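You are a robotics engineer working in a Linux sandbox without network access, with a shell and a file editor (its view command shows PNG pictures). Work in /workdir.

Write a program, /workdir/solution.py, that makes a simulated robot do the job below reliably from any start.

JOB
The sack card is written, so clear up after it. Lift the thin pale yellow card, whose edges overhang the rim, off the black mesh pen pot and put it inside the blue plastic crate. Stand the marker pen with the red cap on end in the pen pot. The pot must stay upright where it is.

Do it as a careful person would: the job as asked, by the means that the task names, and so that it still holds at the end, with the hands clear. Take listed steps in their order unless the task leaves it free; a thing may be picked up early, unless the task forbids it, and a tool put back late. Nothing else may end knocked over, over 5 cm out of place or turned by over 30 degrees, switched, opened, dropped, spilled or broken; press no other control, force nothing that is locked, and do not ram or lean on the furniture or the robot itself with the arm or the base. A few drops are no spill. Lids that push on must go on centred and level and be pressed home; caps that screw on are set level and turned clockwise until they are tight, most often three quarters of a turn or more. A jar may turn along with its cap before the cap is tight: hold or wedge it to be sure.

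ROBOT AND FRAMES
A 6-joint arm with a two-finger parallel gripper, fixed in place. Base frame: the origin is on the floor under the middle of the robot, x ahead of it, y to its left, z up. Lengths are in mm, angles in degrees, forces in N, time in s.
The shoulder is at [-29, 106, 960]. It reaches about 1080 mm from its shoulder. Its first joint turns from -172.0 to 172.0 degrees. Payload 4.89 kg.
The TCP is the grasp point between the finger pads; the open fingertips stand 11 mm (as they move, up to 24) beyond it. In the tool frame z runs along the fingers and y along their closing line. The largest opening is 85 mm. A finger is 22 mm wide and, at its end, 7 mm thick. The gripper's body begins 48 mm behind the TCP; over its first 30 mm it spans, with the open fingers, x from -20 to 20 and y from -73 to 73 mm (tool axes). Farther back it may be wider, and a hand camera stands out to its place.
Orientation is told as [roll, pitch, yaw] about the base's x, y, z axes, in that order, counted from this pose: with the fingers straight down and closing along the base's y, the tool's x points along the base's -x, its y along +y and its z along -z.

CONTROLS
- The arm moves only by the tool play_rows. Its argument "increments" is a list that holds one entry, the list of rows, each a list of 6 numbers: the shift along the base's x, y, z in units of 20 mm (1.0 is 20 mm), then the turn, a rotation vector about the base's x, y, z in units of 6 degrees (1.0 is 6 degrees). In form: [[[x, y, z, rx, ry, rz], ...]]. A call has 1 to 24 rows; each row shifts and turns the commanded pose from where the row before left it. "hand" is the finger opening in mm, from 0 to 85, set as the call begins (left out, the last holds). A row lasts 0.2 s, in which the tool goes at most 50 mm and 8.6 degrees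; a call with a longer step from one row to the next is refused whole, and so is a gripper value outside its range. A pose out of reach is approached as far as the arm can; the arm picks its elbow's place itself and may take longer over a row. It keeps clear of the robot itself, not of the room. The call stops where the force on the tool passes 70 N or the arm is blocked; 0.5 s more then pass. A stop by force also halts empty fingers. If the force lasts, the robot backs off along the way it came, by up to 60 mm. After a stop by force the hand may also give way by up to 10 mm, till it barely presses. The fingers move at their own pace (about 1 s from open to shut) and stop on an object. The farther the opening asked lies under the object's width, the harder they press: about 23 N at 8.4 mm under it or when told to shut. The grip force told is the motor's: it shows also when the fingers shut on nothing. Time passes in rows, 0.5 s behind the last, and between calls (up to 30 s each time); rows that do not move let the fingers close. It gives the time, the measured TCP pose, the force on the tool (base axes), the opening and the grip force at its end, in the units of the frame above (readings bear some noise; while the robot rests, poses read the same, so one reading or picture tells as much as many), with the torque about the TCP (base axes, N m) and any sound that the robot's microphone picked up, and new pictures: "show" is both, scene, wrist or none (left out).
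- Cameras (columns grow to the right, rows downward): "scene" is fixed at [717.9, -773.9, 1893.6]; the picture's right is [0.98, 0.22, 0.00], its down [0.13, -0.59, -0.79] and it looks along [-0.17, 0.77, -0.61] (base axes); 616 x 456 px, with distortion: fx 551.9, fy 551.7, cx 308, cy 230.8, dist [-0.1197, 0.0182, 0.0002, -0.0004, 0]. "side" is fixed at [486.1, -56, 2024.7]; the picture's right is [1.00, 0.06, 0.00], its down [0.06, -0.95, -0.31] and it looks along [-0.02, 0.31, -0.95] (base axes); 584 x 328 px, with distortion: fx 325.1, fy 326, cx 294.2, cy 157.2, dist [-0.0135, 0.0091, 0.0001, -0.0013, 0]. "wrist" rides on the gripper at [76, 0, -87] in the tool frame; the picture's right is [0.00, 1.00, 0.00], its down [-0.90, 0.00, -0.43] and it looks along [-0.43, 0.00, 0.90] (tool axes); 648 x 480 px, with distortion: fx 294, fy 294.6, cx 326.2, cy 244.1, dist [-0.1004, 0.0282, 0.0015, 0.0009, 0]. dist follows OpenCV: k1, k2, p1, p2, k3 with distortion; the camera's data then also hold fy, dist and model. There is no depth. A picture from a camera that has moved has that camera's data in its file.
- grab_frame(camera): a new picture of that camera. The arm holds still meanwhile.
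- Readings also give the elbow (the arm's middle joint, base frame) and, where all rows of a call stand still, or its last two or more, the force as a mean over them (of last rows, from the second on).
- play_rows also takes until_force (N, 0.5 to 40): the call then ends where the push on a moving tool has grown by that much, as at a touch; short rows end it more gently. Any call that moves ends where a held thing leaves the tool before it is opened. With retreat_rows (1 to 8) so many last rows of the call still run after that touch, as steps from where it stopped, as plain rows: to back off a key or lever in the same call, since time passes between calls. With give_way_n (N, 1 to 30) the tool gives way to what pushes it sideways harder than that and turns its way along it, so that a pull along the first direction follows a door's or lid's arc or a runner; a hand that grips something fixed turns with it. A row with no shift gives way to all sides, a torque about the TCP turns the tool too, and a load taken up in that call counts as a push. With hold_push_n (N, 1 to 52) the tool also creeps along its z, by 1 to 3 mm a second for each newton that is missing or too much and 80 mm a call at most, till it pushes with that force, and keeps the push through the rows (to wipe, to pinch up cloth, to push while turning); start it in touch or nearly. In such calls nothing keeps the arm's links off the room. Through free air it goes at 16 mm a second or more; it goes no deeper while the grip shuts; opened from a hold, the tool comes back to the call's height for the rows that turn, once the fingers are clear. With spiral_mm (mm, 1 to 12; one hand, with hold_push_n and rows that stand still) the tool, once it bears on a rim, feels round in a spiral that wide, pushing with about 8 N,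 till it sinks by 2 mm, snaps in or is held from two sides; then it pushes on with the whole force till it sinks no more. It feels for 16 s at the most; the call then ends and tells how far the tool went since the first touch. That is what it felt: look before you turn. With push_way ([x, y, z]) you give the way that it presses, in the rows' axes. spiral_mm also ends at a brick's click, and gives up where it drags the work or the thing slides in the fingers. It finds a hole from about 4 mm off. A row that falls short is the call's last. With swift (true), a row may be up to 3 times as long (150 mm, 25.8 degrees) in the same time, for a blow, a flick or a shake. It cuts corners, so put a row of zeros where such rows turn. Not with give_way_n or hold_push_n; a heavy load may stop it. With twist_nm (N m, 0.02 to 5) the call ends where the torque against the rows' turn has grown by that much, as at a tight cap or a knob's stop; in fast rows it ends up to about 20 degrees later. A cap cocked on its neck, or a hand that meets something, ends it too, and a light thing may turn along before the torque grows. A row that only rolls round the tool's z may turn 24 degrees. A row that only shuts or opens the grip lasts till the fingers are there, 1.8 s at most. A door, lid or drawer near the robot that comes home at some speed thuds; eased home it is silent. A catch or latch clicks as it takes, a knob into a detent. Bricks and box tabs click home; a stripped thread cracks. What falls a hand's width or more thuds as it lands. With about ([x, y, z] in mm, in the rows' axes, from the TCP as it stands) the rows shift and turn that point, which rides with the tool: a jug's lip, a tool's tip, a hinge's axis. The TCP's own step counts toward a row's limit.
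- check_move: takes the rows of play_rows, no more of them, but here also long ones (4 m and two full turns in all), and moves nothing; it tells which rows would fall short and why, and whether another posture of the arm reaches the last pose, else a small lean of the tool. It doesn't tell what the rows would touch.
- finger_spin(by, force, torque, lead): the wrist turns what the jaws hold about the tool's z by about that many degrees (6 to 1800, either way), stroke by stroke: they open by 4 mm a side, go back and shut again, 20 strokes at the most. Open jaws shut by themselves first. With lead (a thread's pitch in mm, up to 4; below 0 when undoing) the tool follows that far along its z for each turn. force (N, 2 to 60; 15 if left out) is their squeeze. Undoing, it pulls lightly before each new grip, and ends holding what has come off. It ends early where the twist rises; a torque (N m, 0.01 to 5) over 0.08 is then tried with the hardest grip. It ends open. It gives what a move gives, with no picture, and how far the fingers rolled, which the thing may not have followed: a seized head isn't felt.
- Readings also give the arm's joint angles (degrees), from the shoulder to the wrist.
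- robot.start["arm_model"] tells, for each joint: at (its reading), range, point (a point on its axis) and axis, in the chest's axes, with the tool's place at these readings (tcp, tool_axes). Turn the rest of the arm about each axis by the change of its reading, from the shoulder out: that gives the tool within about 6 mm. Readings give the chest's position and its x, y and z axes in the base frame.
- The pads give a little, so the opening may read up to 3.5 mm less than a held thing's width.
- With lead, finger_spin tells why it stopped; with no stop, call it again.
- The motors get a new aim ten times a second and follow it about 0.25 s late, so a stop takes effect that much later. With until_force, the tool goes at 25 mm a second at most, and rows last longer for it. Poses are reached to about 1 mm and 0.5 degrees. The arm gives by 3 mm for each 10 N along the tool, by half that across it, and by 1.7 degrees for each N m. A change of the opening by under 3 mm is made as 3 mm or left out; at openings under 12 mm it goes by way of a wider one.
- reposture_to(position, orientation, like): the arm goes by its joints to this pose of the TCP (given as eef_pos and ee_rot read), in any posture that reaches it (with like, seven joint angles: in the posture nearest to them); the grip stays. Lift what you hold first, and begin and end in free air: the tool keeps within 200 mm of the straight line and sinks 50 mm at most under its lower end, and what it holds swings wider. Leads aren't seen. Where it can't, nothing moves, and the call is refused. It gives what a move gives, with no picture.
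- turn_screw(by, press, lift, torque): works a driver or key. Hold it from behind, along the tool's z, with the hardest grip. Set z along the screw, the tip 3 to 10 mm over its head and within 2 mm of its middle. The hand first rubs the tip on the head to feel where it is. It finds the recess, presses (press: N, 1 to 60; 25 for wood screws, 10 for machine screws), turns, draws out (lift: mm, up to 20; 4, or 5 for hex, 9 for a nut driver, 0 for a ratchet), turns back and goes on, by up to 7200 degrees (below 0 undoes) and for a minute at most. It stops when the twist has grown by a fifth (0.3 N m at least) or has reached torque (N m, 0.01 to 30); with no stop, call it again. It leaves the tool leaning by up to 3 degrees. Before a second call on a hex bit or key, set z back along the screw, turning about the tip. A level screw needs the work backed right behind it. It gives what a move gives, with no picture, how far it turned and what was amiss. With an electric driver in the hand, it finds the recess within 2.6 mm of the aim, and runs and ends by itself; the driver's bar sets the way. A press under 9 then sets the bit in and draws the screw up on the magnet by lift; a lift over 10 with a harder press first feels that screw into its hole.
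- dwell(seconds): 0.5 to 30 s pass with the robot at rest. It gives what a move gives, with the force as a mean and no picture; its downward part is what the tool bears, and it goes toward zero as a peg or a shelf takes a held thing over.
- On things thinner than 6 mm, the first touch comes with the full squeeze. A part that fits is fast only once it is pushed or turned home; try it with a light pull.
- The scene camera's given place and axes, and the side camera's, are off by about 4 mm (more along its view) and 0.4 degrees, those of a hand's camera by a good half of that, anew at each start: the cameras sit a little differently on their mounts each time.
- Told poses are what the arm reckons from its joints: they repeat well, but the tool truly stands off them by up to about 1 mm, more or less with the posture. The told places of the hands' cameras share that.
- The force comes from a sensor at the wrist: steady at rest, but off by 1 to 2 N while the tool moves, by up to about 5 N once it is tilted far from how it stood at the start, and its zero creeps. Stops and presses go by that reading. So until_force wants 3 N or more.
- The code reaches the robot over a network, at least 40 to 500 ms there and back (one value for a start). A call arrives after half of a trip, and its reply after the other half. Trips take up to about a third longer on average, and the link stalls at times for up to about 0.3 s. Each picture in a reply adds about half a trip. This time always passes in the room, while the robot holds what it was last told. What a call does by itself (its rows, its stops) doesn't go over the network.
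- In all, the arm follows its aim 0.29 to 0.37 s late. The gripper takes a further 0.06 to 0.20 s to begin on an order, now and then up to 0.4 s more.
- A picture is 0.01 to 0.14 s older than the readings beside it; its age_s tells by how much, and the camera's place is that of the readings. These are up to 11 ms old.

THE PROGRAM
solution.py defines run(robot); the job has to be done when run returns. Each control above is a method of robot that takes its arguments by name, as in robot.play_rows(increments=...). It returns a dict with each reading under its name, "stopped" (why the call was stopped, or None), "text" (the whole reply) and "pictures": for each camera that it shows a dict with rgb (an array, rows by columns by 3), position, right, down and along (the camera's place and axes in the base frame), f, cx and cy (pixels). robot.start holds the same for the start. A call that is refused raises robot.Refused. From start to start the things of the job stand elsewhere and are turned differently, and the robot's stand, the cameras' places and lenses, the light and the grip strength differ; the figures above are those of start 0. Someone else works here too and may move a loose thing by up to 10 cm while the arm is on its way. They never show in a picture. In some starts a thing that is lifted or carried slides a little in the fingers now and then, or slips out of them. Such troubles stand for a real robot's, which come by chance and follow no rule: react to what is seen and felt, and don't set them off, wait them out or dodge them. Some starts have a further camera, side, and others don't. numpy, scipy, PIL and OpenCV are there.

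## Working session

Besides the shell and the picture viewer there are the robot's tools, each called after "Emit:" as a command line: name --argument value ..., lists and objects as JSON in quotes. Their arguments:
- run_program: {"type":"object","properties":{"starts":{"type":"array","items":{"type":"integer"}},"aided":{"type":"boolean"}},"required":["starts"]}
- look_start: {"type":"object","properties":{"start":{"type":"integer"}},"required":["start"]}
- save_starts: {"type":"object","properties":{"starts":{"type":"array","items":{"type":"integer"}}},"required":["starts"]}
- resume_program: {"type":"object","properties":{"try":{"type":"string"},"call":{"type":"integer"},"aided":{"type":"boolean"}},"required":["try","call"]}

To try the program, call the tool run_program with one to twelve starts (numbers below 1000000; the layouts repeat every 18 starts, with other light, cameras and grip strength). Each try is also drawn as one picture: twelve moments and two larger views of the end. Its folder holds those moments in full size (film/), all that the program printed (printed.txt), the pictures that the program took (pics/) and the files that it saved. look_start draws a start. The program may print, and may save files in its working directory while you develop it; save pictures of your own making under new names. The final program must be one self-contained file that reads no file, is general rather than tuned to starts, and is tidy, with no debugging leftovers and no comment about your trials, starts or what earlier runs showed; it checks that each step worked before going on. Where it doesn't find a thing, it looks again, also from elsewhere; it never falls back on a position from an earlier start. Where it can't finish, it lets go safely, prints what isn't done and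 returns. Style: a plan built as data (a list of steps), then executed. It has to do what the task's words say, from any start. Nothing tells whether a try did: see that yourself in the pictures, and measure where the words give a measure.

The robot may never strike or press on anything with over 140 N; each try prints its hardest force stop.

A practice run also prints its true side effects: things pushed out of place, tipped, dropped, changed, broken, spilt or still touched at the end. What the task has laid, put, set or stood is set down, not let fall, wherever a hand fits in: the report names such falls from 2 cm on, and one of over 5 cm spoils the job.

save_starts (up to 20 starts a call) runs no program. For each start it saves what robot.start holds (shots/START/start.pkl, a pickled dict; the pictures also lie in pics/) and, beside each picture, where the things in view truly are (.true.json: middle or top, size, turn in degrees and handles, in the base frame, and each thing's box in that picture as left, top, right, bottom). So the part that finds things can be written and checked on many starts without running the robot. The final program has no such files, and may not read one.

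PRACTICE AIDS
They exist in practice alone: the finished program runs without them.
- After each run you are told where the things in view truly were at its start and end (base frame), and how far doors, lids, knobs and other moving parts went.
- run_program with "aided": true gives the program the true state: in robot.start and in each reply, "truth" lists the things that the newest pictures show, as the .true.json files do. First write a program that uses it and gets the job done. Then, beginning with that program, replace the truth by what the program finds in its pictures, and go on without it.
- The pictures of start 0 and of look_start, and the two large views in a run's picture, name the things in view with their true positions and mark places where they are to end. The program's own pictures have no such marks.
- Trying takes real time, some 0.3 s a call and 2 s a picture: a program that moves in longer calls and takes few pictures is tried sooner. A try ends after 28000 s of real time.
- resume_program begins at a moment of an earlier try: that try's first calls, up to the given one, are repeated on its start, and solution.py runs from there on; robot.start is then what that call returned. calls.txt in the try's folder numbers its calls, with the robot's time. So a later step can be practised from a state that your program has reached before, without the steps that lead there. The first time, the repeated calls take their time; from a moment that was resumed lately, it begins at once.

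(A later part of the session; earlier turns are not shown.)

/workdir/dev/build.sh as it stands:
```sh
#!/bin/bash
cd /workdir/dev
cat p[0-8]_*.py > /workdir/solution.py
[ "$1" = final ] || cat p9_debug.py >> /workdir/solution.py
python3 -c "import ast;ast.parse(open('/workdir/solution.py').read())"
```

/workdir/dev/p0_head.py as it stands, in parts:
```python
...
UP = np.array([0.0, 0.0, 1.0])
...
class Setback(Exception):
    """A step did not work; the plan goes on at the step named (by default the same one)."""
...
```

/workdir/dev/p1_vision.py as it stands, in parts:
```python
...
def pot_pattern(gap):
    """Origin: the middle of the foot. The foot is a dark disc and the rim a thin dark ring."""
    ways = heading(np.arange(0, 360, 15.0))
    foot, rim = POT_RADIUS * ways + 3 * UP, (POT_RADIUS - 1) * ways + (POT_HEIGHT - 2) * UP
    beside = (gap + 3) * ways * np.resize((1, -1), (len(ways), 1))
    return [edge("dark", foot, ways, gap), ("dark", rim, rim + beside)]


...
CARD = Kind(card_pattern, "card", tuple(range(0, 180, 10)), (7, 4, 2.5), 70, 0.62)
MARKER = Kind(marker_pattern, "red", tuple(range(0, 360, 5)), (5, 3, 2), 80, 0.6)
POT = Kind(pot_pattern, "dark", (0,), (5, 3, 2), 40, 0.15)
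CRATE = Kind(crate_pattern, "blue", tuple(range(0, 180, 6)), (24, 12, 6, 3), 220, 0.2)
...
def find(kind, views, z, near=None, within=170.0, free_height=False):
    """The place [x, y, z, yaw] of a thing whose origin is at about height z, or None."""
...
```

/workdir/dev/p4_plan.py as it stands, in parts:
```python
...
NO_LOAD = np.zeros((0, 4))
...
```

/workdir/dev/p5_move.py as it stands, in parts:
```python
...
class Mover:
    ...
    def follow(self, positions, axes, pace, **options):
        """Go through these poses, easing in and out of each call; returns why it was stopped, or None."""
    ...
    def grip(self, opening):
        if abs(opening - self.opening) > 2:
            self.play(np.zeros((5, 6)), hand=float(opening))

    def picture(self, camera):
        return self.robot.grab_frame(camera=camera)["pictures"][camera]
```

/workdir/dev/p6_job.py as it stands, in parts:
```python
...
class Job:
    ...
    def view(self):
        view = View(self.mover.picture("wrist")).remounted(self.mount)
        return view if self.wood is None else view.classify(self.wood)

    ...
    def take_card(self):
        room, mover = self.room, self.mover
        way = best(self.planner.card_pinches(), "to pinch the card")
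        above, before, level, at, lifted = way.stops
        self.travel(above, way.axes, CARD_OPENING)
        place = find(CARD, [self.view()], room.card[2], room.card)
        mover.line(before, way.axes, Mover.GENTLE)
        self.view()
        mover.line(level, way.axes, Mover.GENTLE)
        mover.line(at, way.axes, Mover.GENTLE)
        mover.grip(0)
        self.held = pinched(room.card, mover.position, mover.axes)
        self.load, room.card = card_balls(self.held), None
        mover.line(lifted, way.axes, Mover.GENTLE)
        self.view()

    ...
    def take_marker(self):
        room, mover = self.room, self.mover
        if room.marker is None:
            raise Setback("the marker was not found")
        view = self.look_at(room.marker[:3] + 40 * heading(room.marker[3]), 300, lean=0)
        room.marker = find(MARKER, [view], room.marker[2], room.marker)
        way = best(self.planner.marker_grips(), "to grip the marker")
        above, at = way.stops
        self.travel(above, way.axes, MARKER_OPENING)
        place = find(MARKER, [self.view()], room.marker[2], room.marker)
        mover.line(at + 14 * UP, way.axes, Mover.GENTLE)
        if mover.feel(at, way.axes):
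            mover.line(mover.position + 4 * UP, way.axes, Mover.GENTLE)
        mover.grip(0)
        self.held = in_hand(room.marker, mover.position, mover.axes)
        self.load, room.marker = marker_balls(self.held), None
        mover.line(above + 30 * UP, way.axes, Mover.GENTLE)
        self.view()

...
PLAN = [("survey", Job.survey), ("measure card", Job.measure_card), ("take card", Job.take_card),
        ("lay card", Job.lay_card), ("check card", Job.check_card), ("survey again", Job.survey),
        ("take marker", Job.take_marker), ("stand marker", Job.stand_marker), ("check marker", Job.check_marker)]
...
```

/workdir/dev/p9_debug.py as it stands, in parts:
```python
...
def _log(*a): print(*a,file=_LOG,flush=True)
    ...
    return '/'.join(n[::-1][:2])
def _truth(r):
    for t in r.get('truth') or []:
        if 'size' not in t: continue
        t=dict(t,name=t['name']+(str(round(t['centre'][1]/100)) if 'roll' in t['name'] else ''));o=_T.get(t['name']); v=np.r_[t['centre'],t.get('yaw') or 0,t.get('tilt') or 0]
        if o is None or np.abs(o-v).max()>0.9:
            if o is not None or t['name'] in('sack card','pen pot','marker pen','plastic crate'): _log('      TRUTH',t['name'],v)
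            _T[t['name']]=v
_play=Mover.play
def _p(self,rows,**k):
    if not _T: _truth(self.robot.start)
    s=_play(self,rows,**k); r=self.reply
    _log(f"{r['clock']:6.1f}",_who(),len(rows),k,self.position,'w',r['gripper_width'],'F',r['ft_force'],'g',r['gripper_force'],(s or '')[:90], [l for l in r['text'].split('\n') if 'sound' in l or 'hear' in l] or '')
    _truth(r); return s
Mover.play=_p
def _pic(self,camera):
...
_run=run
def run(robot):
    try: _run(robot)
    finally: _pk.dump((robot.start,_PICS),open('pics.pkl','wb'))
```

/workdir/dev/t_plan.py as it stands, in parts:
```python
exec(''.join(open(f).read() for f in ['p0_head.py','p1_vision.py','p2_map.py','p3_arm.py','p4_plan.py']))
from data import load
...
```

```bash
cd /workdir/dev && python3 - <<'EOF'
def sub(f,a,b):
    s=open(f).read(); assert a in s,(f,a); open(f,'w').write(s.replace(a,b))
sub('p1_vision.py','POT_RADIUS * ways + 3 * UP','POT_RADIUS * ways + 5 * UP')
sub('p1_vision.py','(5, 3, 2), 40, 0.15)','(9, 6, 4), 40, 0.15)')
sub('p1_vision.py','(gap + 3) * ways *','7 * ways *')
s=open('p6_job.py').read()
a=s.index('def run(robot):')
s=s[:a]+'''def run(robot):
    job = Job(robot)
    index, count = 0, 0
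    while index < len(PLAN) and count < 4:
        name, step = PLAN[index]
        try:
            step(job)
            index += 1
        except Setback as setback:
            print(name, setback)
            count += 1
            job.load = NO_LOAD
            job.mover.follow([job.mover.position + 60 * UP], [job.mover.axes], 10)
            job.mover.picture("scene")
            index = 5 if index > 4 else 0
            if index == 0 and name in ("lay card", "check card"):
                job.card_laid, index = True, 5
'''
open('p6_job.py','w').write(s)
sub('p6_job.py','''        room.marker = find(MARKER, [view], room.marker[2], room.marker)
''','''        room.marker = find(MARKER, [view], room.marker[2], room.marker)
        if room.marker is None:
            raise Setback("the marker is gone")
''')
sub('p6_job.py','''        place = find(CARD, [self.view()], room.card[2], room.card)
''','''        place = find(CARD, [self.view()], room.card[2], room.card)
        if place is None or np.linalg.norm((place - room.card)[:2]) > 10:
            raise Setback("the card has moved")
''')
sub('p6_job.py','''        place = find(MARKER, [self.view()], room.marker[2], room.marker)
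''','''        place = find(MARKER, [self.view()], room.marker[2], room.marker)
        if place is None or np.linalg.norm((place - room.marker)[:2]) > 6:
            raise Setback("the marker has moved")
''')
sub('p6_job.py','''        mover.grip(0)
        self.held = in_hand''','''        mover.grip(0)
        self.view()
        if mover.opening < 12:
            raise Setback("the grip is empty")
        self.held = in_hand''')
sub('p9_debug.py',"    _truth(r); return s\n","""    _truth(r)
    for t in r.get('truth') or []:
        if t['name'] in('sack card','marker pen') and r['gripper_force']>10 and 'size' in t:
            c=(np.array(t['centre'])-self.position)@self.axes
            if np.linalg.norm(c)<130: _log('      HELD',t['name'],c)
    return s
""")
EOF
./build.sh
```

```text
(no output)
```

Emit:
run_program --starts '[5,6,7,8,9,10,11,12,13,14]' --aided true

```text
start 5: the program ran to its end; ended at 176 s after 79 calls; force stops 0; side effects: none; picture: runs/008_start5/film.png
truly, at the start (base frame, mm): sack card middle [626.0, 191.0, 978.0], turned -119.0 degrees; plastic crate middle [529.0, 566.0, 965.0], turned 71.0 degrees; marker pen middle [511.0, 218.0, 889.0], turned -86.0 degrees; pen pot middle [626.0, 191.0, 929.0], turned -119.0 degrees; cardboard box front flap middle [692.0, 150.0, 1087.0], turned to 6.0 degrees (shut -90.0, open 60.0); cardboard box left flap middle [778.0, 267.0, 1083.0], turned to 7.0 degrees (shut -90.0, open 60.0)
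truly, at the end (base frame, mm): sack card middle [505.0, 488.0, 892.0], turned 155.0 degrees; plastic crate middle [529.0, 566.0, 965.0], turned 71.0 degrees; marker pen middle [626.0, 190.0, 951.0], turned 3.0 degrees; pen pot middle [626.0, 191.0, 929.0], turned -119.0 degrees; cardboard box front flap middle [692.0, 150.0, 1087.0], turned to 6.0 degrees (shut -90.0, open 60.0); cardboard box left flap middle [778.0, 267.0, 1083.0], turned to 7.0 degrees (shut -90.0, open 60.0); cardboard box right flap middle [778.0, 34.0, 1083.0], turned to 5.0 degrees (shut -90.0, open 60.0); cardboard box back flap middle [863.0, 150.0, 1088.0], turned to 4.0 degrees (shut -90.0, open 60.0); cardboard box middle [778.0, 150.0, 961.0], turned -90.0 degrees; label roll middle [573.0, -100.0, 932.0], turned 0.0 degrees
truly, parts that move: cardboard box front flap turns from -90 (shut) to 60 (open) degrees: 6 at the start, 6 to 6 on the way, 6 at the end; cardboard box left flap turns from -90 (shut) to 60 (open) degrees: 7 at the start, 7 to 7 on the way, 7 at the end; cardboard box right flap turns from -90 (shut) to 60 (open) degrees: 5 at the start, 5 to 5 on the way, 5 at the end; cardboard box back flap turns from -90 (shut) to 60 (open) degrees: 4 at the start, 4 to 4 on the way, 4 at the end; spray bottle trigger turns from 0 (shut) to 20 (open) degrees: -0 at the start, -0 to -0 on the way, -0 at the end; left supplies bench drawer slides from 0 (shut) to 385 (open) mm: 0 at the start, 0 to 0 on the way, 0 at the end; right supplies bench drawer slides from 0 (shut) to 385 (open) mm: 0 at the start, 0 to 0 on the way, 0 at the end

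start 6: the program ran to its end; ended at 205 s after 80 calls; force stops 0; side effects: none; picture: runs/008_start6/film.png
truly, at the start (base frame, mm): sack card middle [440.0, 453.0, 978.0], turned 107.0 degrees; plastic crate middle [626.0, 696.0, 965.0], turned -180.0 degrees; marker pen middle [512.0, 263.0, 889.0], turned 173.0 degrees; pen pot middle [440.0, 453.0, 929.0], turned 107.0 degrees
truly, at the end (base frame, mm): sack card middle [632.0, 722.0, 892.0], turned 99.0 degrees; plastic crate middle [626.0, 696.0, 965.0], turned -179.0 degrees; marker pen middle [440.0, 447.0, 951.0], turned 11.0 degrees; pen pot middle [440.0, 453.0, 929.0], turned 107.0 degrees; cardboard box front flap middle [692.0, 150.0, 1087.0], turned to 6.0 degrees (shut -90.0, open 60.0); cardboard box left flap middle [778.0, 267.0, 1083.0], turned to 7.0 degrees (shut -90.0, open 60.0)
truly, parts that move: cardboard box front flap turns from -90 (shut) to 60 (open) degrees: 6 at the start, 6 to 6 on the way, 6 at the end; cardboard box left flap turns from -90 (shut) to 60 (open) degrees: 7 at the start, 7 to 7 on the way, 7 at the end; cardboard box right flap turns from -90 (shut) to 60 (open) degrees: 5 at the start, 5 to 5 on the way, 5 at the end; cardboard box back flap turns from -90 (shut) to 60 (open) degrees: 4 at the start, 4 to 4 on the way, 4 at the end; left supplies bench drawer slides from 0 (shut) to 385 (open) mm: 0 at the start, 0 to 0 on the way, 0 at the end

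start 7: the program ran to its end; ended at 182 s after 80 calls; force stops 0; side effects: none; picture: runs/008_start7/film.png
truly, at the start (base frame, mm): sack card middle [500.0, 317.0, 978.0], turned 45.0 degrees; plastic crate middle [711.0, 617.0, 965.0], turned 92.0 degrees; marker pen middle [469.0, 114.0, 889.0], turned 98.0 degrees; pen pot middle [500.0, 317.0, 929.0], turned 45.0 degrees
truly, at the end (base frame, mm): sack card middle [691.0, 667.0, 892.0], turned 51.0 degrees; plastic crate middle [711.0, 617.0, 965.0], turned 92.0 degrees; marker pen middle [499.0, 312.0, 951.0], turned 5.0 degrees; pen pot middle [500.0, 317.0, 929.0], turned 45.0 degrees; cardboard box front flap middle [742.0, 100.0, 1087.0], turned to 6.0 degrees (shut -90.0, open 60.0); cardboard box left flap middle [828.0, 217.0, 1083.0], turned to 7.0 degrees (shut -90.0, open 60.0)
truly, parts that move: cardboard box front flap turns from -90 (shut) to 60 (open) degrees: 6 at the start, 6 to 6 on the way, 6 at the end; cardboard box left flap turns from -90 (shut) to 60 (open) degrees: 7 at the start, 7 to 7 on the way, 7 at the end; cardboard box right flap turns from -90 (shut) to 60 (open) degrees: 5 at the start, 5 to 5 on the way, 5 at the end; cardboard box back flap turns from -90 (shut) to 60 (open) degrees: 4 at the start, 4 to 4 on the way, 4 at the end

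start 8: the program ran to its end; ended at 211 s after 102 calls; force stops 0; side effects: pack carton left was changed; pack carton front was changed; picture: runs/008_start8/film.png
truly, at the start (base frame, mm): sack card middle [527.0, 288.0, 978.0], turned -102.0 degrees; plastic crate middle [597.0, 640.0, 965.0], turned 132.0 degrees; marker pen middle [509.0, 154.0, 889.0], turned 19.0 degrees; pen pot middle [527.0, 288.0, 929.0], turned -102.0 degrees; cardboard box front flap middle [692.0, 150.0, 1087.0], turned to 6.0 degrees (shut -90.0, open 60.0); label roll middle [498.0, -129.0, 932.0], turned 0.0 degrees; cardboard box right flap middle [778.0, 34.0, 1083.0], turned to 5.0 degrees (shut -90.0, open 60.0); label roll middle [548.0, -239.0, 932.0], turned 0.0 degrees
truly, at the end (base frame, mm): sack card middle [649.0, 586.0, 892.0], turned -149.0 degrees; plastic crate middle [597.0, 640.0, 965.0], turned 132.0 degrees; marker pen middle [524.0, 291.0, 951.0], turned 161.0 degrees; pen pot middle [527.0, 288.0, 929.0], turned -102.0 degrees; cardboard box front flap middle [724.0, 163.0, 1087.0], turned to -8.2 degrees (shut -90.0, open 60.0); cardboard box left flap middle [816.0, 262.0, 1083.0], turned to -1.5 degrees (shut -90.0, open 60.0); cardboard box right flap middle [784.0, 38.0, 1083.0], turned to 5.0 degrees (shut -90.0, open 60.0); label roll middle [498.0, -129.0, 932.0], turned 0.0 degrees; cardboard box middle [800.0, 152.0, 961.0], turned -98.0 degrees
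truly, parts that move: cardboard box front flap turns from -90 (shut) to 60 (open) degrees: 6 at the start, -8.2 to 6 on the way, -8.2 at the end; cardboard box right flap turns from -90 (shut) to 60 (open) degrees: 5 at the start, 5 to 5 on the way, 5 at the end; cardboard box left flap turns from -90 (shut) to 60 (open) degrees: 7 at the start, -1.5 to 7 on the way, -1.5 at the end; cardboard box back flap turns from -90 (shut) to 60 (open) degrees: 4 at the start, 3.5 to 4 on the way, 3.5 at the end; left supplies bench drawer slides from 0 (shut) to 385 (open) mm: 0 at the start, 0 to 0 on the way, 0 at the end; spray bottle trigger turns from 0 (shut) to 20 (open) degrees: -0 at the start, -0 to -0 on the way, -0 at the end; right supplies bench drawer slides from 0 (shut) to 385 (open) mm: 0 at the start, 0 to 0 on the way, 0 at the end
lay card the move was stopped: stopped in row 10: the held thing left the tool; the commanded pose is now the measured one
take marker the grip is empty

start 9: the program ran to its end; ended at 206 s after 80 calls; force stops 0; side effects: none; picture: runs/008_start9/film.png
truly, at the start (base frame, mm): sack card middle [551.0, 160.0, 978.0], turned 57.0 degrees; plastic crate middle [685.0, 573.0, 965.0], turned 4.0 degrees; marker pen middle [687.0, -67.0, 889.0], turned 74.0 degrees; pen pot middle [551.0, 160.0, 929.0], turned 57.0 degrees
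truly, at the end (base frame, mm): sack card middle [677.0, 588.0, 892.0], turned -19.0 degrees; plastic crate middle [685.0, 573.0, 965.0], turned 4.0 degrees; marker pen middle [547.0, 159.0, 951.0], turned -21.0 degrees; pen pot middle [551.0, 160.0, 929.0], turned 57.0 degrees; cardboard box front flap middle [792.0, 100.0, 1087.0], turned to 6.0 degrees (shut -90.0, open 60.0); label roll middle [598.0, -193.0, 932.0], turned 0.0 degrees
truly, parts that move: cardboard box front flap turns from -90 (shut) to 60 (open) degrees: 6 at the start, 6 to 6 on the way, 6 at the end; cardboard box left flap turns from -90 (shut) to 60 (open) degrees: 7 at the start, 7 to 7 on the way, 7 at the end; cardboard box right flap turns from -90 (shut) to 60 (open) degrees: 5 at the start, 5 to 5 on the way, 5 at the end; cardboard box back flap turns from -90 (shut) to 60 (open) degrees: 4 at the start, 4 to 4 on the way, 4 at the end; spray bottle trigger turns from 0 (shut) to 20 (open) degrees: -0 at the start, -0 to -0 on the way, -0 at the end

start 10: the program ran to its end; ended at 189 s after 80 calls; force stops 0; side effects: none; picture: runs/008_start10/film.png
truly, at the start (base frame, mm): sack card middle [572.0, 202.0, 978.0], turned -95.0 degrees; plastic crate middle [565.0, 545.0, 965.0], turned -108.0 degrees; marker pen middle [601.0, -27.0, 889.0], turned -149.0 degrees; pen pot middle [572.0, 202.0, 929.0], turned -95.0 degrees
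truly, at the end (base frame, mm): sack card middle [535.0, 473.0, 892.0], turned 164.0 degrees; plastic crate middle [565.0, 545.0, 965.0], turned -108.0 degrees; marker pen middle [573.0, 202.0, 951.0], turned -4.0 degrees; pen pot middle [572.0, 202.0, 929.0], turned -95.0 degrees; cardboard box front flap middle [692.0, 100.0, 1087.0], turned to 6.0 degrees (shut -90.0, open 60.0); cardboard box left flap middle [778.0, 217.0, 1083.0], turned to 7.0 degrees (shut -90.0, open 60.0); cardboard box right flap middle [778.0, -16.0, 1083.0], turned to 5.0 degrees (shut -90.0, open 60.0); cardboard box middle [778.0, 100.0, 961.0], turned -90.0 degrees; label roll middle [532.0, -150.0, 932.0], turned 0.0 degrees; cardboard box back flap middle [863.0, 100.0, 1088.0], turned to 4.0 degrees (shut -90.0, open 60.0)
truly, parts that move: cardboard box front flap turns from -90 (shut) to 60 (open) degrees: 6 at the start, 6 to 6 on the way, 6 at the end; cardboard box left flap turns from -90 (shut) to 60 (open) degrees: 7 at the start, 7 to 7 on the way, 7 at the end; cardboard box right flap turns from -90 (shut) to 60 (open) degrees: 5 at the start, 5 to 5 on the way, 5 at the end; cardboard box back flap turns from -90 (shut) to 60 (open) degrees: 4 at the start, 4 to 4 on the way, 4 at the end; spray bottle trigger turns from 0 (shut) to 20 (open) degrees: -0 at the start, -0 to -0 on the way, -0 at the end

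start 11: the program ran to its end; ended at 89 s after 40 calls; force stops 0; side effects: none; picture: runs/008_start11/film.png
truly, at the start (base frame, mm): sack card middle [614.0, 29.0, 978.0], turned 106.0 degrees; plastic crate middle [808.0, 664.0, 965.0], turned -12.0 degrees; marker pen middle [458.0, 61.0, 889.0], turned 84.0 degrees; pen pot middle [614.0, 29.0, 929.0], turned 106.0 degrees
truly, at the end (base frame, mm): sack card middle [807.0, 722.0, 892.0], turned -82.0 degrees; plastic crate middle [808.0, 664.0, 965.0], turned -12.0 degrees; marker pen middle [458.0, 61.0, 889.0], turned 84.0 degrees; pen pot middle [614.0, 29.0, 929.0], turned 106.0 degrees; cardboard box left flap middle [828.0, 217.0, 1083.0], turned to 7.0 degrees (shut -90.0, open 60.0); wrapped tape roll middle [960.0, 400.0, 928.0], turned 0.0 degrees
truly, parts that move: cardboard box front flap turns from -90 (shut) to 60 (open) degrees: 6 at the start, 6 to 6 on the way, 6 at the end; cardboard box left flap turns from -90 (shut) to 60 (open) degrees: 7 at the start, 7 to 7 on the way, 7 at the end; cardboard box right flap turns from -90 (shut) to 60 (open) degrees: 5 at the start, 5 to 5 on the way, 5 at the end; cardboard box back flap turns from -90 (shut) to 60 (open) degrees: 4 at the start, 4 to 4 on the way, 4 at the end; spray bottle trigger turns from 0 (shut) to 20 (open) degrees: -0 at the start, -0 to -0 on the way, -0 at the end
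lay card the move was stopped: stopped in row 15: the held thing left the tool; the commanded pose is now the measured one
survey again no free path
survey again no free path
survey again no free path

start 12: the program ran to its end; ended at 243 s after 109 calls; force stops 0; side effects: none; picture: runs/008_start12/film.png
truly, at the start (base frame, mm): sack card middle [534.0, 244.0, 978.0], turned 169.0 degrees; plastic crate middle [648.0, 696.0, 965.0], turned -158.0 degrees; marker pen middle [644.0, 27.0, 889.0], turned 174.0 degrees; pen pot middle [534.0, 244.0, 929.0], turned 169.0 degrees; cardboard box front flap middle [742.0, 150.0, 1087.0], turned to 6.0 degrees (shut -90.0, open 60.0)
truly, at the end (base frame, mm): sack card middle [658.0, 666.0, 892.0], turned 27.0 degrees; plastic crate middle [648.0, 696.0, 965.0], turned -158.0 degrees; marker pen middle [549.0, 242.0, 950.0], turned -5.0 degrees; pen pot middle [534.0, 244.0, 929.0], turned 169.0 degrees; cardboard box front flap middle [742.0, 150.0, 1087.0], turned to 6.0 degrees (shut -90.0, open 60.0); cardboard box left flap middle [828.0, 267.0, 1083.0], turned to 7.0 degrees (shut -90.0, open 60.0); cardboard box right flap middle [828.0, 34.0, 1083.0], turned to 5.0 degrees (shut -90.0, open 60.0)
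truly, parts that move: cardboard box front flap turns from -90 (shut) to 60 (open) degrees: 6 at the start, 6 to 6 on the way, 6 at the end; cardboard box left flap turns from -90 (shut) to 60 (open) degrees: 7 at the start, 7 to 7 on the way, 7 at the end; cardboard box right flap turns from -90 (shut) to 60 (open) degrees: 5 at the start, 5 to 5 on the way, 5 at the end; cardboard box back flap turns from -90 (shut) to 60 (open) degrees: 4 at the start, 4 to 4 on the way, 4 at the end; left supplies bench drawer slides from 0 (shut) to 385 (open) mm: 0 at the start, 0 to 0 on the way, 0 at the end; spray bottle trigger turns from 0 (shut) to 20 (open) degrees: -0 at the start, -0 to -0 on the way, -0 at the end
take marker the grip is empty

start 13: the program ran to its end; ended at 221 s after 110 calls; force stops 0; side effects: none; picture: runs/008_start13/film.png
truly, at the start (base frame, mm): sack card middle [618.0, 133.0, 978.0], turned 91.0 degrees; plastic crate middle [610.0, 652.0, 965.0], turned 117.0 degrees; marker pen middle [507.0, 275.0, 889.0], turned -6.0 degrees; pen pot middle [618.0, 133.0, 929.0], turned 91.0 degrees
truly, at the end (base frame, mm): sack card middle [595.0, 664.0, 892.0], turned -161.0 degrees; plastic crate middle [610.0, 652.0, 965.0], turned 117.0 degrees; marker pen middle [509.0, 353.0, 889.0], turned -4.0 degrees; pen pot middle [618.0, 133.0, 929.0], turned 91.0 degrees; cardboard box front flap middle [692.0, 150.0, 1087.0], turned to 6.0 degrees (shut -90.0, open 60.0); cardboard box left flap middle [778.0, 267.0, 1083.0], turned to 7.0 degrees (shut -90.0, open 60.0); cardboard box middle [778.0, 150.0, 961.0], turned -90.0 degrees; cardboard box back flap middle [863.0, 150.0, 1088.0], turned to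 4.0 degrees (shut -90.0, open 60.0); cardboard box right flap middle [778.0, 34.0, 1083.0], turned to 5.0 degrees (shut -90.0, open 60.0)
truly, parts that move: cardboard box front flap turns from -90 (shut) to 60 (open) degrees: 6 at the start, 6 to 6 on the way, 6 at the end; cardboard box left flap turns from -90 (shut) to 60 (open) degrees: 7 at the start, 7 to 7 on the way, 7 at the end; cardboard box right flap turns from -90 (shut) to 60 (open) degrees: 5 at the start, 5 to 5 on the way, 5 at the end; cardboard box back flap turns from -90 (shut) to 60 (open) degrees: 4 at the start, 4 to 4 on the way, 4 at the end; spray bottle trigger turns from 0 (shut) to 20 (open) degrees: -0 at the start, -0 to -0 on the way, -0 at the end
take card the move was stopped: stopped in row 8: the held thing left the tool; the commanded pose is now the measured one
lay card the move was stopped: stopped in row 10: the held thing left the tool; the commanded pose is now the measured one
take marker the grip is empty
take marker no room to grip the marker

start 14: the program ran to its end; ended at 280 s after 130 calls; force stops 0; side effects: none; picture: runs/008_start14/film.png
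truly, at the start (base frame, mm): sack card middle [549.0, 372.0, 978.0], turned 178.0 degrees; plastic crate middle [774.0, 669.0, 965.0], turned -6.0 degrees; marker pen middle [612.0, 179.0, 889.0], turned -54.0 degrees; pen pot middle [549.0, 372.0, 929.0], turned 178.0 degrees
truly, at the end (base frame, mm): sack card middle [770.0, 652.0, 892.0], turned 30.0 degrees; plastic crate middle [774.0, 669.0, 965.0], turned -6.0 degrees; marker pen middle [704.0, 221.0, 889.0], turned -20.0 degrees; pen pot middle [549.0, 372.0, 929.0], turned 178.0 degrees; cardboard box front flap middle [794.0, 88.0, 1087.0], turned to 8.7 degrees (shut -90.0, open 60.0); cardboard box left flap middle [884.0, 204.0, 1083.0], turned to 7.0 degrees (shut -90.0, open 60.0); cardboard box middle [883.0, 87.0, 961.0], turned -91.0 degrees; cardboard box back flap middle [967.0, 86.0, 1088.0], turned to 4.0 degrees (shut -90.0, open 60.0); cardboard box right flap middle [881.0, -28.0, 1083.0], turned to 5.0 degrees (shut -90.0, open 60.0); label roll middle [598.0, -72.0, 932.0], turned 0.0 degrees; wrapped tape roll middle [1010.0, 400.0, 928.0], turned 0.0 degrees; label roll middle [648.0, -182.0, 932.0], turned 0.0 degrees
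truly, parts that move: cardboard box front flap turns from -90 (shut) to 60 (open) degrees: 6 at the start, 6 to 8.7 on the way, 8.7 at the end; cardboard box left flap turns from -90 (shut) to 60 (open) degrees: 7 at the start, 7 to 7 on the way, 7 at the end; cardboard box right flap turns from -90 (shut) to 60 (open) degrees: 5 at the start, 5 to 5 on the way, 5 at the end; cardboard box back flap turns from -90 (shut) to 60 (open) degrees: 4 at the start, 4 to 4 on the way, 4 at the end; spray bottle trigger turns from 0 (shut) to 20 (open) degrees: -0 at the start, -0 to -0 on the way, -0 at the end
take marker the move was stopped: stopped in row 14: the held thing left the tool; the commanded pose is now the measured one
stand marker the move was stopped: stopped in row 12: the held thing left the tool; the commanded pose is now the measured one
take marker no room to grip the marker
take marker the arm fell short of its aim
```

```bash
cd /workdir; F='label roll|pic |cardboard box (b|r|l)|spray|sponge|tape'; for s in 8 13; do echo "== $s"; sed -n '/way to pinch/,$p' runs/008_start$s/log.txt | grep -vE "$F" | grep -vE "survey|find (crate|pot|marker) [45]|way to look" | sed -E "s/'//g; s/ +/ /g; s/; the commanded.*//" | cut -c1-150 | head -75; done
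```

```text
== 8
 way to pinch the card 28 cost 6.2 az 0 dip 11 ((43, 14), Way(cost=np.float64(3.5933043
 51.2 take_card:966/travel:908 17 {hand: 44.0} [ 570.4 328.5 1057.5] w 44.0 F [-1.7, 1.1, -1.2] g 0.1 
 55.3 take_card:966/travel:908 17 {hand: 44.0} [ 414.4 245.2 1079.7] w 44.0 F [-3.2, 1.7, -1.4] g 0.0 
 find card 1 [529.6 289.2 977.2 77. ] score 1.00 0.0s
 58.4 take_card:970 10 {} [414.2 245.6 990.7] w 44.0 F [-3.9, 1.5, -0.8] g 0.1 
 60.9 take_card:972 7 {} [469. 244.6 989.8] w 44.0 F [-4.0, 2.0, -0.9] g 0.1 
 62.3 take_card:973 3 {} [ 469.5 245.4 1000.1] w 44.0 F [-3.4, 1.4, -1.7] g 0.2 
 65.0 take_card:974 5 {hand: 0.0} [ 469.5 245.4 1000. ] w 0.4 F [-3.5, 1.6, -1.7] g 34.9 
 TRUTH sack card [ 530. 289. 987. -101. 12.]
 HELD sack card [43.6 -0.1 61.9]
 68.0 take_card:977 11 {} [ 470.1 245.9 1089.8] w 0.4 F [-3.3, 1.8, -1.9] g 34.9 
 TRUTH sack card [ 531. 289. 1078. -101. 12.]
 HELD sack card [43.1 0.8 62. ]
 way to lay the card down 371 cost 3.6 az -41 dip 53 (30, 11)
 73.5 lay_card:984/travel:908 20 {} [ 747.4 37.9 1442.5] w 0.4 F [-3.4, 2.6, -2.2] g 35.3 
 TRUTH sack card [ 797. 22. 1389. -110. 84.]
 HELD sack card [42.6 -0.2 61.3]
 78.2 lay_card:984/travel:908 20 {} [ 714.8 -58.3 1618.4] w 0.4 F [-2.6, 2.1, -1.4] g 34.3 
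 TRUTH sack card [ 737. -122. 1585. 62. 154.]
 HELD sack card [43.5 -0. 61.4]
 83.0 lay_card:984/travel:908 20 {} [ 772.1 284.7 1375.6] w 0.4 F [-1.8, 0.7, -1.3] g 34.4 
 TRUTH sack card [ 827. 236. 1357. 125. 107.]
 HELD sack card [44.1 0.5 61.5]
 87.8 lay_card:984/travel:908 20 {} [ 596. 582. 1162.3] w 0.4 F [-1.3, 0.6, -0.9] g 34.2 
 TRUTH sack card [ 659. 582. 1121. -151. 55.]
 HELD sack card [43.6 0.8 61.5]
 find crate 1 [554.7 603. 879.2 132.2] score 0.21 0.1s
 90.9 lay_card:986 10 {} [597.1 580.8 983. ] w 0.0 F [-1.3, 0.6, -0.8] g 34.7 stopped in row 10: the held thing left the tool
 TRUTH sack card [ 649. 586. 892. -149. 0.]
 HELD sack card [ 29. -35.8 94.2]
 93.3 8 {} [ 597.1 581. 1042.7] w 0.0 F [-1.4, 1.2, -1.4] g 34.9 
 TRUTH cardboard box [800. 152. 961. -98. 0.]
 129.3 take_marker:1007/look_at:918 17 {hand: 85.0} [ 527.9 162.3 1094.7] w 85.2 F [-0.4, -0.5, 0.2] g 0.1 
 find marker 1 [549.2 170.6 888.2 198.8] score 1.00 mid [507.1 156.2 888.2] 0.0s
 way to grip the marker 13 cost 4.4 az -168 dip 70 (16, 68)
 131.6 take_marker:1013/travel:908 6 {hand: 40.0} [ 561.4 174.1 1018.3] w 40.4 F [0.3, -0.8, 0.7] g 0.0 
 find marker 1 [549.5 170.6 888.2 198.6] score 0.96 mid [507.3 156.4 888.2] 0.0s
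 134.9 take_marker:1017 11 {} [562.6 173.7 921.8] w 40.4 F [0.3, -0.9, 0.9] g 0.0 
 TRUTH marker pen [520. 57. 888. -14. 162.]
 137.9 take_marker:1018 11 {until_force: 4.0} [562. 173.9 907.7] w 40.4 F [0.4, -0.8, 0.9] g 0.0 
 140.3 take_marker:1020 5 {hand: 0.0} [562. 173.9 907.8] w 0.0 F [0.4, -0.9, 1.1] g 30.2 
 HELD marker pen [ 54.4 -105.9 40.6]
 142.9 8 {} [561.8 174.1 967.6] w 0.0 F [0.4, -0.5, 0.2] g 30.0 
 171.4 take_marker:1007/look_at:918 21 {hand: 85.0} [ 539.6 58.2 1095.5] w 84.8 F [0.0, -0.2, 0.1] g 0.0 
 find marker 1 [561.9 47.1 888.2 166.1] score 0.99 mid [518.7 57.8 888.2] 0.0s
 way to grip the marker 15 cost 0.2 az 166 dip 69 (38, 65)
 174.1 take_marker:1013/travel:908 8 {hand: 40.0} [ 574.9 43.9 1018.2] w 40.4 F [0.0, -0.9, 1.1] g 0.0 
 find marker 1 [562.3 47.4 888.2 166.2] score 0.97 mid [519.1 58. 888.2] 0.1s
 177.4 take_marker:1017 11 {} [575.3 43.9 921.5] w 40.4 F [0.6, -1.2, 1.0] g 0.1 
 180.4 take_marker:1018 11 {until_force: 4.0} [574.5 43.9 908.1] w 40.4 F [0.4, -1.0, 0.8] g 0.0 
 182.8 take_marker:1020 5 {hand: 0.0} [574.6 43.7 908.8] w 18.4 F [0.3, -1.7, 3.6] g 43.0 
 TRUTH marker pen [521. 60. 888. -16. 155.]
 HELD marker pen [45.6 2.5 38.5]
 186.8 take_marker:1026 15 {} [ 574.5 43.9 1047.2] w 18.4 F [0.2, -1.3, 0.2] g 42.5 
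 TRUTH marker pen [ 521. 59. 1027. -15. 155.]
 HELD marker pen [45.4 1.9 37.9]
 way to stand the marker in the pot 105 cost 0.0 az 0 dip 19 (47, 25)
 190.6 stand_marker:1033/travel:908 13 {} [ 619.9 186.4 1077.6] w 18.0 F [-1.2, 0.6, -1.0] g 42.6 
 TRUTH marker pen [ 597. 180. 1024. 7. 125.]
 HELD marker pen [45.7 1.8 36.8]
 193.9 stand_marker:1033/travel:908 13 {} [ 506.6 287.4 1141.1] w 18.0 F [-2.6, 1.1, -1.0] g 42.7 
 TRUTH marker pen [ 526. 290. 1085. -28. 93.]
 HELD marker pen [46.1 2.2 37.4]
 find pot 1 None 0.0s
 197.8 stand_marker:1035 14 {} [ 507.1 287.9 1019.5] w 18.0 F [-3.0, 1.8, -0.8] g 43.1 
 TRUTH marker pen [527. 290. 963. -28. 92.]
 HELD marker pen [46.6 1.8 37.6]
 200.6 stand_marker:1036 14 {until_force: 4.0} [ 506.9 288. 1007.5] w 18.0 F [-2.6, 1.1, 0.2] g 42.7 stopped in row 11: the force on the tool changed 
 TRUTH marker pen [527. 290. 952. -27. 92.]
 HELD marker pen [45.6 1.7 37.5]
 202.8 stand_marker:1037 5 {hand: 40.0} [ 507. 288. 1007.6] w 40.4 F [-2.3, 1.6, -1.2] g 0.0 
 TRUTH marker pen [524. 291. 951. 158. 90.]
 205.4 stand_marker:1039 9 {} [ 459.8 288.1 1068.8] w 40.4 F [-2.6, 1.5, -1.1] g 0.0 
 TRUTH marker pen [524. 291. 951. 161. 90.]
 207.1 stand_marker:1040 4 {} [ 459.7 287.7 1129.8] w 40.4 F [-2.9, 1.5, -1.6] g 0.0 
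== 13
 way to pinch the card 17 cost 6.4 az 0 dip 18 ((46, 16), Way(cost=np.float64(3.5407581
 50.8 take_card:966/travel:908 23 {hand: 44.0} [ 516.6 184.8 1082.8] w 44.4 F [-0.9, 0.1, -1.4] g 0.1 
 find card 1 [618.2 131.4 977.8 90.6] score 1.00 0.0s
 53.9 take_card:970 10 {} [516.7 184.6 993.7] w 44.4 F [-0.9, 0.5, -0.6] g 0.1 
 56.3 take_card:972 7 {} [571.6 184.8 992.6] w 44.4 F [-1.1, -0.6, -0.6] g 0.1 
 57.6 take_card:973 3 {} [ 571.2 184.5 1008.5] w 44.4 F [-1.0, -0.5, -1.1] g 0.0 
 TRUTH sack card [618. 133. 980. 91. 2.]
 60.2 take_card:974 5 {hand: 0.0} [ 571.3 184.5 1008.4] w 0.4 F [-0.7, -0.4, -1.3] g 21.2 
 TRUTH sack card [624. 132. 991. 89. 18.]
 HELD sack card [52.6 0.4 55.4]
 62.2 take_card:977 10 {} [ 571.2 184.3 1086.2] w 0.0 F [-0.8, -0.5, -1.3] g 24.6 stopped in row 8: the held thing left the tool
 TRUTH sack card [629. 133. 978. 87. 0.]
 64.5 8 {} [ 570.9 183.8 1146.2] w 0.0 F [-0.9, -0.8, -1.1] g 23.7 
 find card 4 [625.6 132.4 977.8 87.3] score 1.00 0.6s
 95.7 measure_card:950/look_at:918 19 {hand: 85.0} [ 617.4 63.5 1198.5] w 85.1 F [0.2, 0.3, 0.7] g 0.1 
 find card 1 [628.1 133. 977.8 88.2] score 1.00 0.1s
 99.9 measure_card:950/look_at:918 15 {hand: 85.0} [ 609.2 109. 1158.4] w 85.1 F [0.3, -0.8, 0.3] g 0.1 
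 103.6 measure_card:950/look_at:918 15 {hand: 85.0} [ 597.7 153. 1143.6] w 85.1 F [0.0, -1.0, -0.1] g 0.0 
 find card 1 [627.4 132.3 977.8 87.9] score 0.95 0.0s
 107.0 measure_card:950/look_at:918 12 {hand: 85.0} [ 619.8 132. 1148. ] w 85.1 F [0.2, 0.0, -0.1] g 0.0 
 find card 1 [627. 134.3 977.8 87.3] score 0.94 0.0s
 calibrate [[627.9, 132.9, 978.0, 87.3], [627.9, 133.3, 977.8, 87.2], [627.9, 133.3, 977.9, 87.2]] [-0.04, -0.21, 0.37, 0.0, -0.0, 0.0] [628. 133.2 97
 way to pinch the card 14 cost 5.8 az 6 dip 18 ((44, 15), Way(cost=np.float64(2.9357183
 114.9 take_card:966/travel:908 13 {hand: 44.0} [ 567.6 156.6 1127.8] w 44.4 F [-0.5, -1.1, -1.5] g 0.0 
 118.2 take_card:966/travel:908 13 {hand: 44.0} [ 530.5 179.6 1083.5] w 44.8 F [-1.2, -0.3, -0.9] g 0.0 
 find card 1 [630.2 134. 977.4 86.6] score 1.00 0.0s
 121.5 take_card:970 11 {} [531. 179.6 993.4] w 44.4 F [-1.6, -0.6, -0.4] g 0.0 
 123.9 take_card:972 7 {} [586.1 185.7 992.5] w 44.4 F [-1.8, -0.1, -0.9] g 0.1 
 125.2 take_card:973 3 {} [ 585.5 184.9 1005.2] w 44.8 F [-0.8, 0.4, -0.8] g 0.1 
 TRUTH sack card [629. 134. 979. 87. 1.]
 127.8 take_card:974 5 {hand: 0.0} [ 585.6 184.5 1005.2] w 0.4 F [-1.6, 0.2, -1.1] g 22.3 
 TRUTH sack card [635. 133. 991. 85. 18.]
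 HELD sack card [56.5 0. 45.8]
 130.5 take_card:977 10 {} [ 585.5 185.1 1094.1] w 0.4 F [-1.0, 0.2, -0.8] g 22.5 
 TRUTH sack card [ 635. 133. 1080. 85. 18.]
 HELD sack card [57.1 -0.1 45.8]
 way to lay the card down 316 cost 2.9 az 122 dip 63 (38, 12)
 135.1 lay_card:984/travel:908 16 {} [ 644.3 363.7 1216.3] w 0.4 F [-0.9, -0.4, -1.1] g 22.0 
 TRUTH sack card [ 711. 343. 1193. 127. 47.]
 HELD sack card [55.2 0. 48.7]
 139.0 lay_card:984/travel:908 16 {} [ 559.8 643.2 1169.2] w 0.4 F [0.1, 0.5, 1.1] g 21.9 
 TRUTH sack card [ 600. 677. 1116. -167. 65.]
 HELD sack card [54.5 0.2 51.1]
 find crate 1 [593.8 738.2 879.4 28.4] score 0.09 0.1s
 141.8 lay_card:986 10 {} [559.3 644.4 989.9] w 0.0 F [0.6, 0.5, 0.9] g 24.3 stopped in row 10: the held thing left the tool
 TRUTH sack card [ 595. 664. 892. -161. 0.]
 HELD sack card [53.6 30.6 86.2]
 144.1 8 {} [ 559.2 644.4 1049.8] w 0.0 F [-0.1, 0.6, 1.2] g 24.5 
 177.1 take_marker:1007/look_at:918 14 {hand: 85.0} [ 522.7 282.5 1095.7] w 85.1 F [0.3, 0.1, 0.0] g 0.1 
 find marker 1 [550.2 270.3 888.4 173.3] score 1.00 mid [506.1 275.5 888.4] 0.0s
 way to grip the marker 9 cost 0.5 az 173 dip 80 (41, 65)
 180.2 take_marker:1013/travel:908 10 {hand: 40.0} [ 559. 269.5 1017.5] w 40.3 F [0.9, 0.3, 0.4] g 0.0 
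 find marker 1 [549.5 270.6 888.4 173.4] score 1.00 mid [505.3 275.7 888.4] 0.1s
 183.5 take_marker:1017 11 {} [560.3 269.4 921. ] w 40.3 F [0.9, 0.7, 0.4] g 0.0 
 TRUTH marker pen [509. 353. 889. -4. 162.]
 186.5 take_marker:1018 11 {until_force: 4.0} [559.9 269.2 907.7] w 40.3 F [0.9, -0.5, 0.2] g 0.0 
 188.8 take_marker:1020 5 {hand: 0.0} [559.9 269.2 907.7] w 0.0 F [0.7, -0.1, 0.3] g 20.8 
 HELD marker pen [55.9 77.5 28.8]
 191.4 8 {} [559.6 269. 967.4] w 0.0 F [0.7, 0.1, 0.2] g 20.6 
 HELD marker pen [45.3 77.7 87.6]
 217.7 take_marker:1007/look_at:918 13 {hand: 85.0} [ 522.8 360.8 1096.2] w 85.1 F [0.0, 0.1, -0.1] g 0.1 
 find marker 1 [552.1 348.9 888.4 176.3] score 1.00 mid [507.7 351.7 888.4] 0.0s
 220.4 8 {} [ 522.6 360.7 1156.1] w 85.1 F [0.5, -0.1, 0.1] g 0.1 
```

```bash
cd /workdir && cat > dev/lg.sh <<'EOF'
#!/bin/bash
# lg.sh RUN FROM [MAXLINES]
F='label roll|pic |cardboard box (b|r|l)|spray|sponge|tape|^ *$'
sed -n "/$2/,\$p" /workdir/runs/$1/log.txt | grep -vE "$F" | grep -vE "survey:|find (crate|pot|marker) [45]|way to look" | sed -E "s/'//g; s/ +/ /g; s/; the commanded.*//; s/\/travel:[0-9]+//; s/stopped in //; s/the force on the tool changed.*/touch/; s/\{\} //; s/TRUTH/T/; s/ [0-9.]+s$//" | cut -c1-140 | head -${3:-60}
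EOF
chmod +x dev/lg.sh; echo == 11; dev/lg.sh 008_start11 "way to pinch" 34; echo == 12; dev/lg.sh 008_start12 "way to grip" 9; dev/lg.sh 008_start12 "way to stand" 24; echo == 14;  dev/lg.sh 008_start14 "way to grip" 60
```

```text
== 11
 way to pinch the card 2 cost 12.2 az 18 dip 18 ((25, 11), Way(cost=np.float64(7.9956399
 57.2 take_card:966 23 {hand: 44.0} [ 544.1 -52.5 1082.3] w 43.7 F [1.1, 2.1, 2.1] g 0.1 
 find card 1 [616.6 29.3 977.4 107. ] score 1.00
 61.2 take_card:970 10 [543.7 -52.3 992.7] w 43.7 F [0.8, 1.6, 1.3] g 0.0 
 64.6 take_card:972 7 [596.2 -35.7 992.7] w 43.7 F [1.1, 1.5, 1.6] g 0.0 
 66.1 take_card:973 3 [ 596.4 -35.8 1005.2] w 43.7 F [1.3, 1.9, 1.1] g 0.1 
 T sack card [614. 29. 980. 106. 3.]
 68.9 take_card:974 5 {hand: 0.0} [ 596.4 -35.8 1005.2] w 0.3 F [1.2, 1.7, 1.0] g 35.4 
 T sack card [619. 31. 991. 108. 18.]
 HELD sack card [56.4 -0.1 44.7]
 71.9 take_card:977 10 [ 596.6 -35.1 1094.5] w 0.3 F [1.4, 1.6, 1.7] g 35.9 
 T sack card [ 619. 32. 1080. 108. 18.]
 HELD sack card [57. -0.5 44.3]
 way to lay the card down 2 cost 7.8 az -7 dip 64 (14, 4)
 77.3 lay_card:984 17 [ 824.3 171.7 1206.7] w 0.3 F [1.5, 0.7, 1.4] g 35.9 
 T sack card [ 849. 238. 1194. 93. 55.]
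 HELD sack card [56.6 0.5 44.3]
 81.4 lay_card:984 17 [ 737.2 560.1 1162.6] w 0.0 F [0.3, 0.5, 0.7] g 35.8 row 15: the held thing left the tool
 T sack card [807. 722. 892. -82. 180.]
 83.2 8 [ 736.8 559.4 1191.5] w 0.0 F [0.1, 0.9, 0.8] g 35.1 
 85.1 8 [ 735.6 558.2 1195.3] w 0.0 F [-0.1, 0.7, 0.5] g 35.6 
 86.9 8 [ 734.7 557.8 1198.8] w 0.0 F [-0.2, 0.5, 0.5] g 35.8 
 88.8 8 [ 733.8 556.3 1202.7] w 0.0 F [0.1, 1.0, 0.8] g 35.6 
== 12
 way to grip the marker 20 cost 1.6 az 0 dip 69 (49, 9)
 139.3 take_marker:1013 21 {hand: 40.0} [ 629.1 24.9 1056.1] w 40.5 F [-0.8, 0.1, -0.2] g 0.0 
 144.3 take_marker:1013 21 {hand: 40.0} [ 586.7 29.9 1018.6] w 40.5 F [-0.5, 0.1, -0.2] g 0.1 
 find marker 1 [599.8 30.2 889. 353.7] score 1.00 mid [644. 25.3 889. ]
 147.7 take_marker:1017 11 [586.5 29.7 922.7] w 40.5 F [-0.4, -0.9, 0.4] g 0.1 
 T marker pen [639. 120. 890. 163. 126.]
 150.7 take_marker:1018 11 {until_force: 4.0} [586.6 29.7 908.6] w 40.5 F [-0.7, -0.9, 0.0] g 0.2 
 153.2 take_marker:1020 5 {hand: 0.0} [586.6 29.7 908.6] w 0.0 F [-0.7, -0.9, -0.2] g 15.8 
 HELD marker pen [ 44.1 -89.5 35.8]
 way to stand the marker in the pot 64 cost 3.4 az -12 dip 7 (24, 28)
 217.6 stand_marker:1033 17 [ 473.7 527.7 1151.5] w 17.7 F [0.7, -0.4, 0.0] g 21.9 
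 T marker pen [ 509. 491. 1138. 127. 146.]
 HELD marker pen [49.8 0.8 17.1]
 221.8 stand_marker:1033 17 [ 552.9 463.7 1134.4] w 17.7 F [0.2, 0.3, 0.3] g 22.1 
 T marker pen [ 557. 423. 1100. 78. 151.]
 HELD marker pen [50.5 1.1 17.4]
 225.9 stand_marker:1033 17 [ 524. 242.9 1134.8] w 17.7 F [-0.8, 0.2, 0.6] g 21.4 
 T marker pen [ 534. 242. 1083. -16. 94.]
 HELD marker pen [49.9 1.2 17. ]
 find pot 1 None
 229.9 stand_marker:1035 14 [ 523.7 242.8 1014.1] w 17.7 F [0.5, -0.7, 0.3] g 21.4 
 T marker pen [534. 242. 962. -16. 94.]
 HELD marker pen [50.2 1.4 17.3]
 232.4 stand_marker:1036 14 {until_force: 4.0} [ 523.6 242.9 1004.1] w 17.7 F [-0.1, 0.3, 1.8] g 21.8 row 9: touch
 T marker pen [534. 242. 952. -16. 94.]
 HELD marker pen [50.2 1.3 17.4]
 234.5 stand_marker:1037 5 {hand: 40.0} [ 523.5 242.8 1004.1] w 39.4 F [-0.2, 0.8, 0.2] g 0.1 
 T marker pen [549. 242. 950. -5. 103.]
 236.8 stand_marker:1039 8 [ 475.5 253. 1053. ] w 39.4 F [1.1, -0.4, 0.8] g 0.0 
 238.4 stand_marker:1040 4 [ 475.8 252.3 1114.3] w 39.4 F [0.5, -0.2, -0.4] g 0.0 
 242.4 check_marker:1043/look_at:918 16 {hand: 85.0} [ 434.9 191.7 1188. ] w 85.3 F [0.8, -0.5, 0.6] g 0.1 
== 14
 way to grip the marker 30 cost 0.0 az 125 dip 69 (52, 65)
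 144.2 take_marker:1013 17 {hand: 40.0} [ 645.9 132. 1019.4] w 40.0 F [-0.8, -0.4, 1.2] g 0.1 
 find marker 1 [638.2 142.9 889.5 125.4] score 1.00 mid [612.4 179.2 889.5]
 147.9 take_marker:1017 11 [646.3 132.5 923.7] w 40.0 F [-0.9, -0.5, 1.6] g 0.0 
 151.0 take_marker:1018 11 {until_force: 4.0} [646.4 132.3 908.4] w 40.0 F [-0.5, 0.1, 1.2] g 0.1 
 153.2 take_marker:1020 5 {hand: 0.0} [646.4 132.3 908.6] w 20.0 F [-0.1, -0.3, 1.5] g 26.2 
 HELD marker pen [47.9 -0.4 38.2]
 157.3 take_marker:1026 16 [ 646.2 132.2 1045.4] w 0.0 F [-0.6, 0.3, 0.2] g 21.4 row 14: the held thing left the tool
 T marker pen [657. 117. 889. -58. 0.]
 159.7 8 [ 646.1 132.1 1105.4] w 0.0 F [-0.4, -0.9, -0.1] g 21.3 
 189.1 take_marker:1007/look_at:918 20 {hand: 85.0} [ 676.1 115.4 1096.4] w 85.1 F [-0.3, 0.4, 0.2] g 0.1 
 find marker 1 [680.9 78.8 889.5 121.5] score 1.00 mid [657.7 116.7 889.5]
 way to grip the marker 30 cost 0.1 az 121 dip 69 (39, 63)
 194.1 take_marker:1013 17 {hand: 40.0} [ 688.1 67.4 1019.3] w 40.0 F [-0.3, -0.4, 1.1] g 0.1 
 find marker 1 [680.5 78.6 889.5 121. ] score 1.00 mid [657.6 116.7 889.5]
 197.8 take_marker:1017 11 [688.2 67.3 923. ] w 40.0 F [-0.4, -0.3, 1.2] g 0.2 
 200.8 take_marker:1018 11 {until_force: 4.0} [687.6 66.9 908.9] w 40.0 F [-0.6, 0.0, 1.2] g 0.1 
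 203.7 take_marker:1020 5 {hand: 0.0} [687.7 66.9 908.9] w 20.5 F [-0.6, -0.2, 1.4] g 26.8 
 T marker pen [657. 117. 889. -59. 0.]
 HELD marker pen [48.5 -0.1 38.7]
 208.4 take_marker:1026 16 [ 687.8 67.7 1048.8] w 20.5 F [-0.5, -0.4, -0.2] g 27.0 
 T marker pen [ 657. 118. 1029. -59. 1.]
 HELD marker pen [48.6 -0.3 38.9]
 way to stand the marker in the pot 122 cost 0.0 az 0 dip 19 (48, 37)
 212.1 stand_marker:1033 14 [ 694.6 230.3 1067.7] w 0.0 F [0.1, 0.8, -0.1] g 21.8 row 12: the held thing left the tool
 T marker pen [704. 221. 889. -20. 0.]
 214.5 8 [ 694.6 230.2 1127.6] w 0.0 F [0.0, 1.8, -0.4] g 21.6 
 242.4 take_marker:1007/look_at:918 17 {hand: 85.0} [ 723.4 223.8 1096.5] w 85.1 F [-0.5, 0.7, 0.7] g 0.0 
 find marker 1 [746.1 205.6 889.5 159.3] score 1.00 mid [704.4 221.3 889.5]
 245.5 8 [ 723.3 223.7 1156.5] w 85.1 F [-0.7, 0.5, -0.9] g 0.0 
 273.9 take_marker:1007/look_at:918 17 {hand: 85.0} [ 723.9 224.2 1096.1] w 85.1 F [0.0, 0.5, 0.2] g 0.0 
 find marker 1 [745.7 205.6 889.5 159.5] score 1.00 mid [704. 221.2 889.5]
 way to grip the marker 3 cost 6.2 az 159 dip 89 (8, 54)
 277.4 take_marker:1013 10 {hand: 40.0} [ 751.5 208.4 1038.5] w 40.0 F [-5.7, 14.4, 37.5] g 0.0 
 T cardboard box [879. 95. 961. -90. 0.]
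 279.9 8 [ 750.5 202.8 1077.2] w 40.0 F [-0.2, 0.6, -0.5] g 0.1 
 T cardboard box [883. 87. 961. -91. 0.]
```

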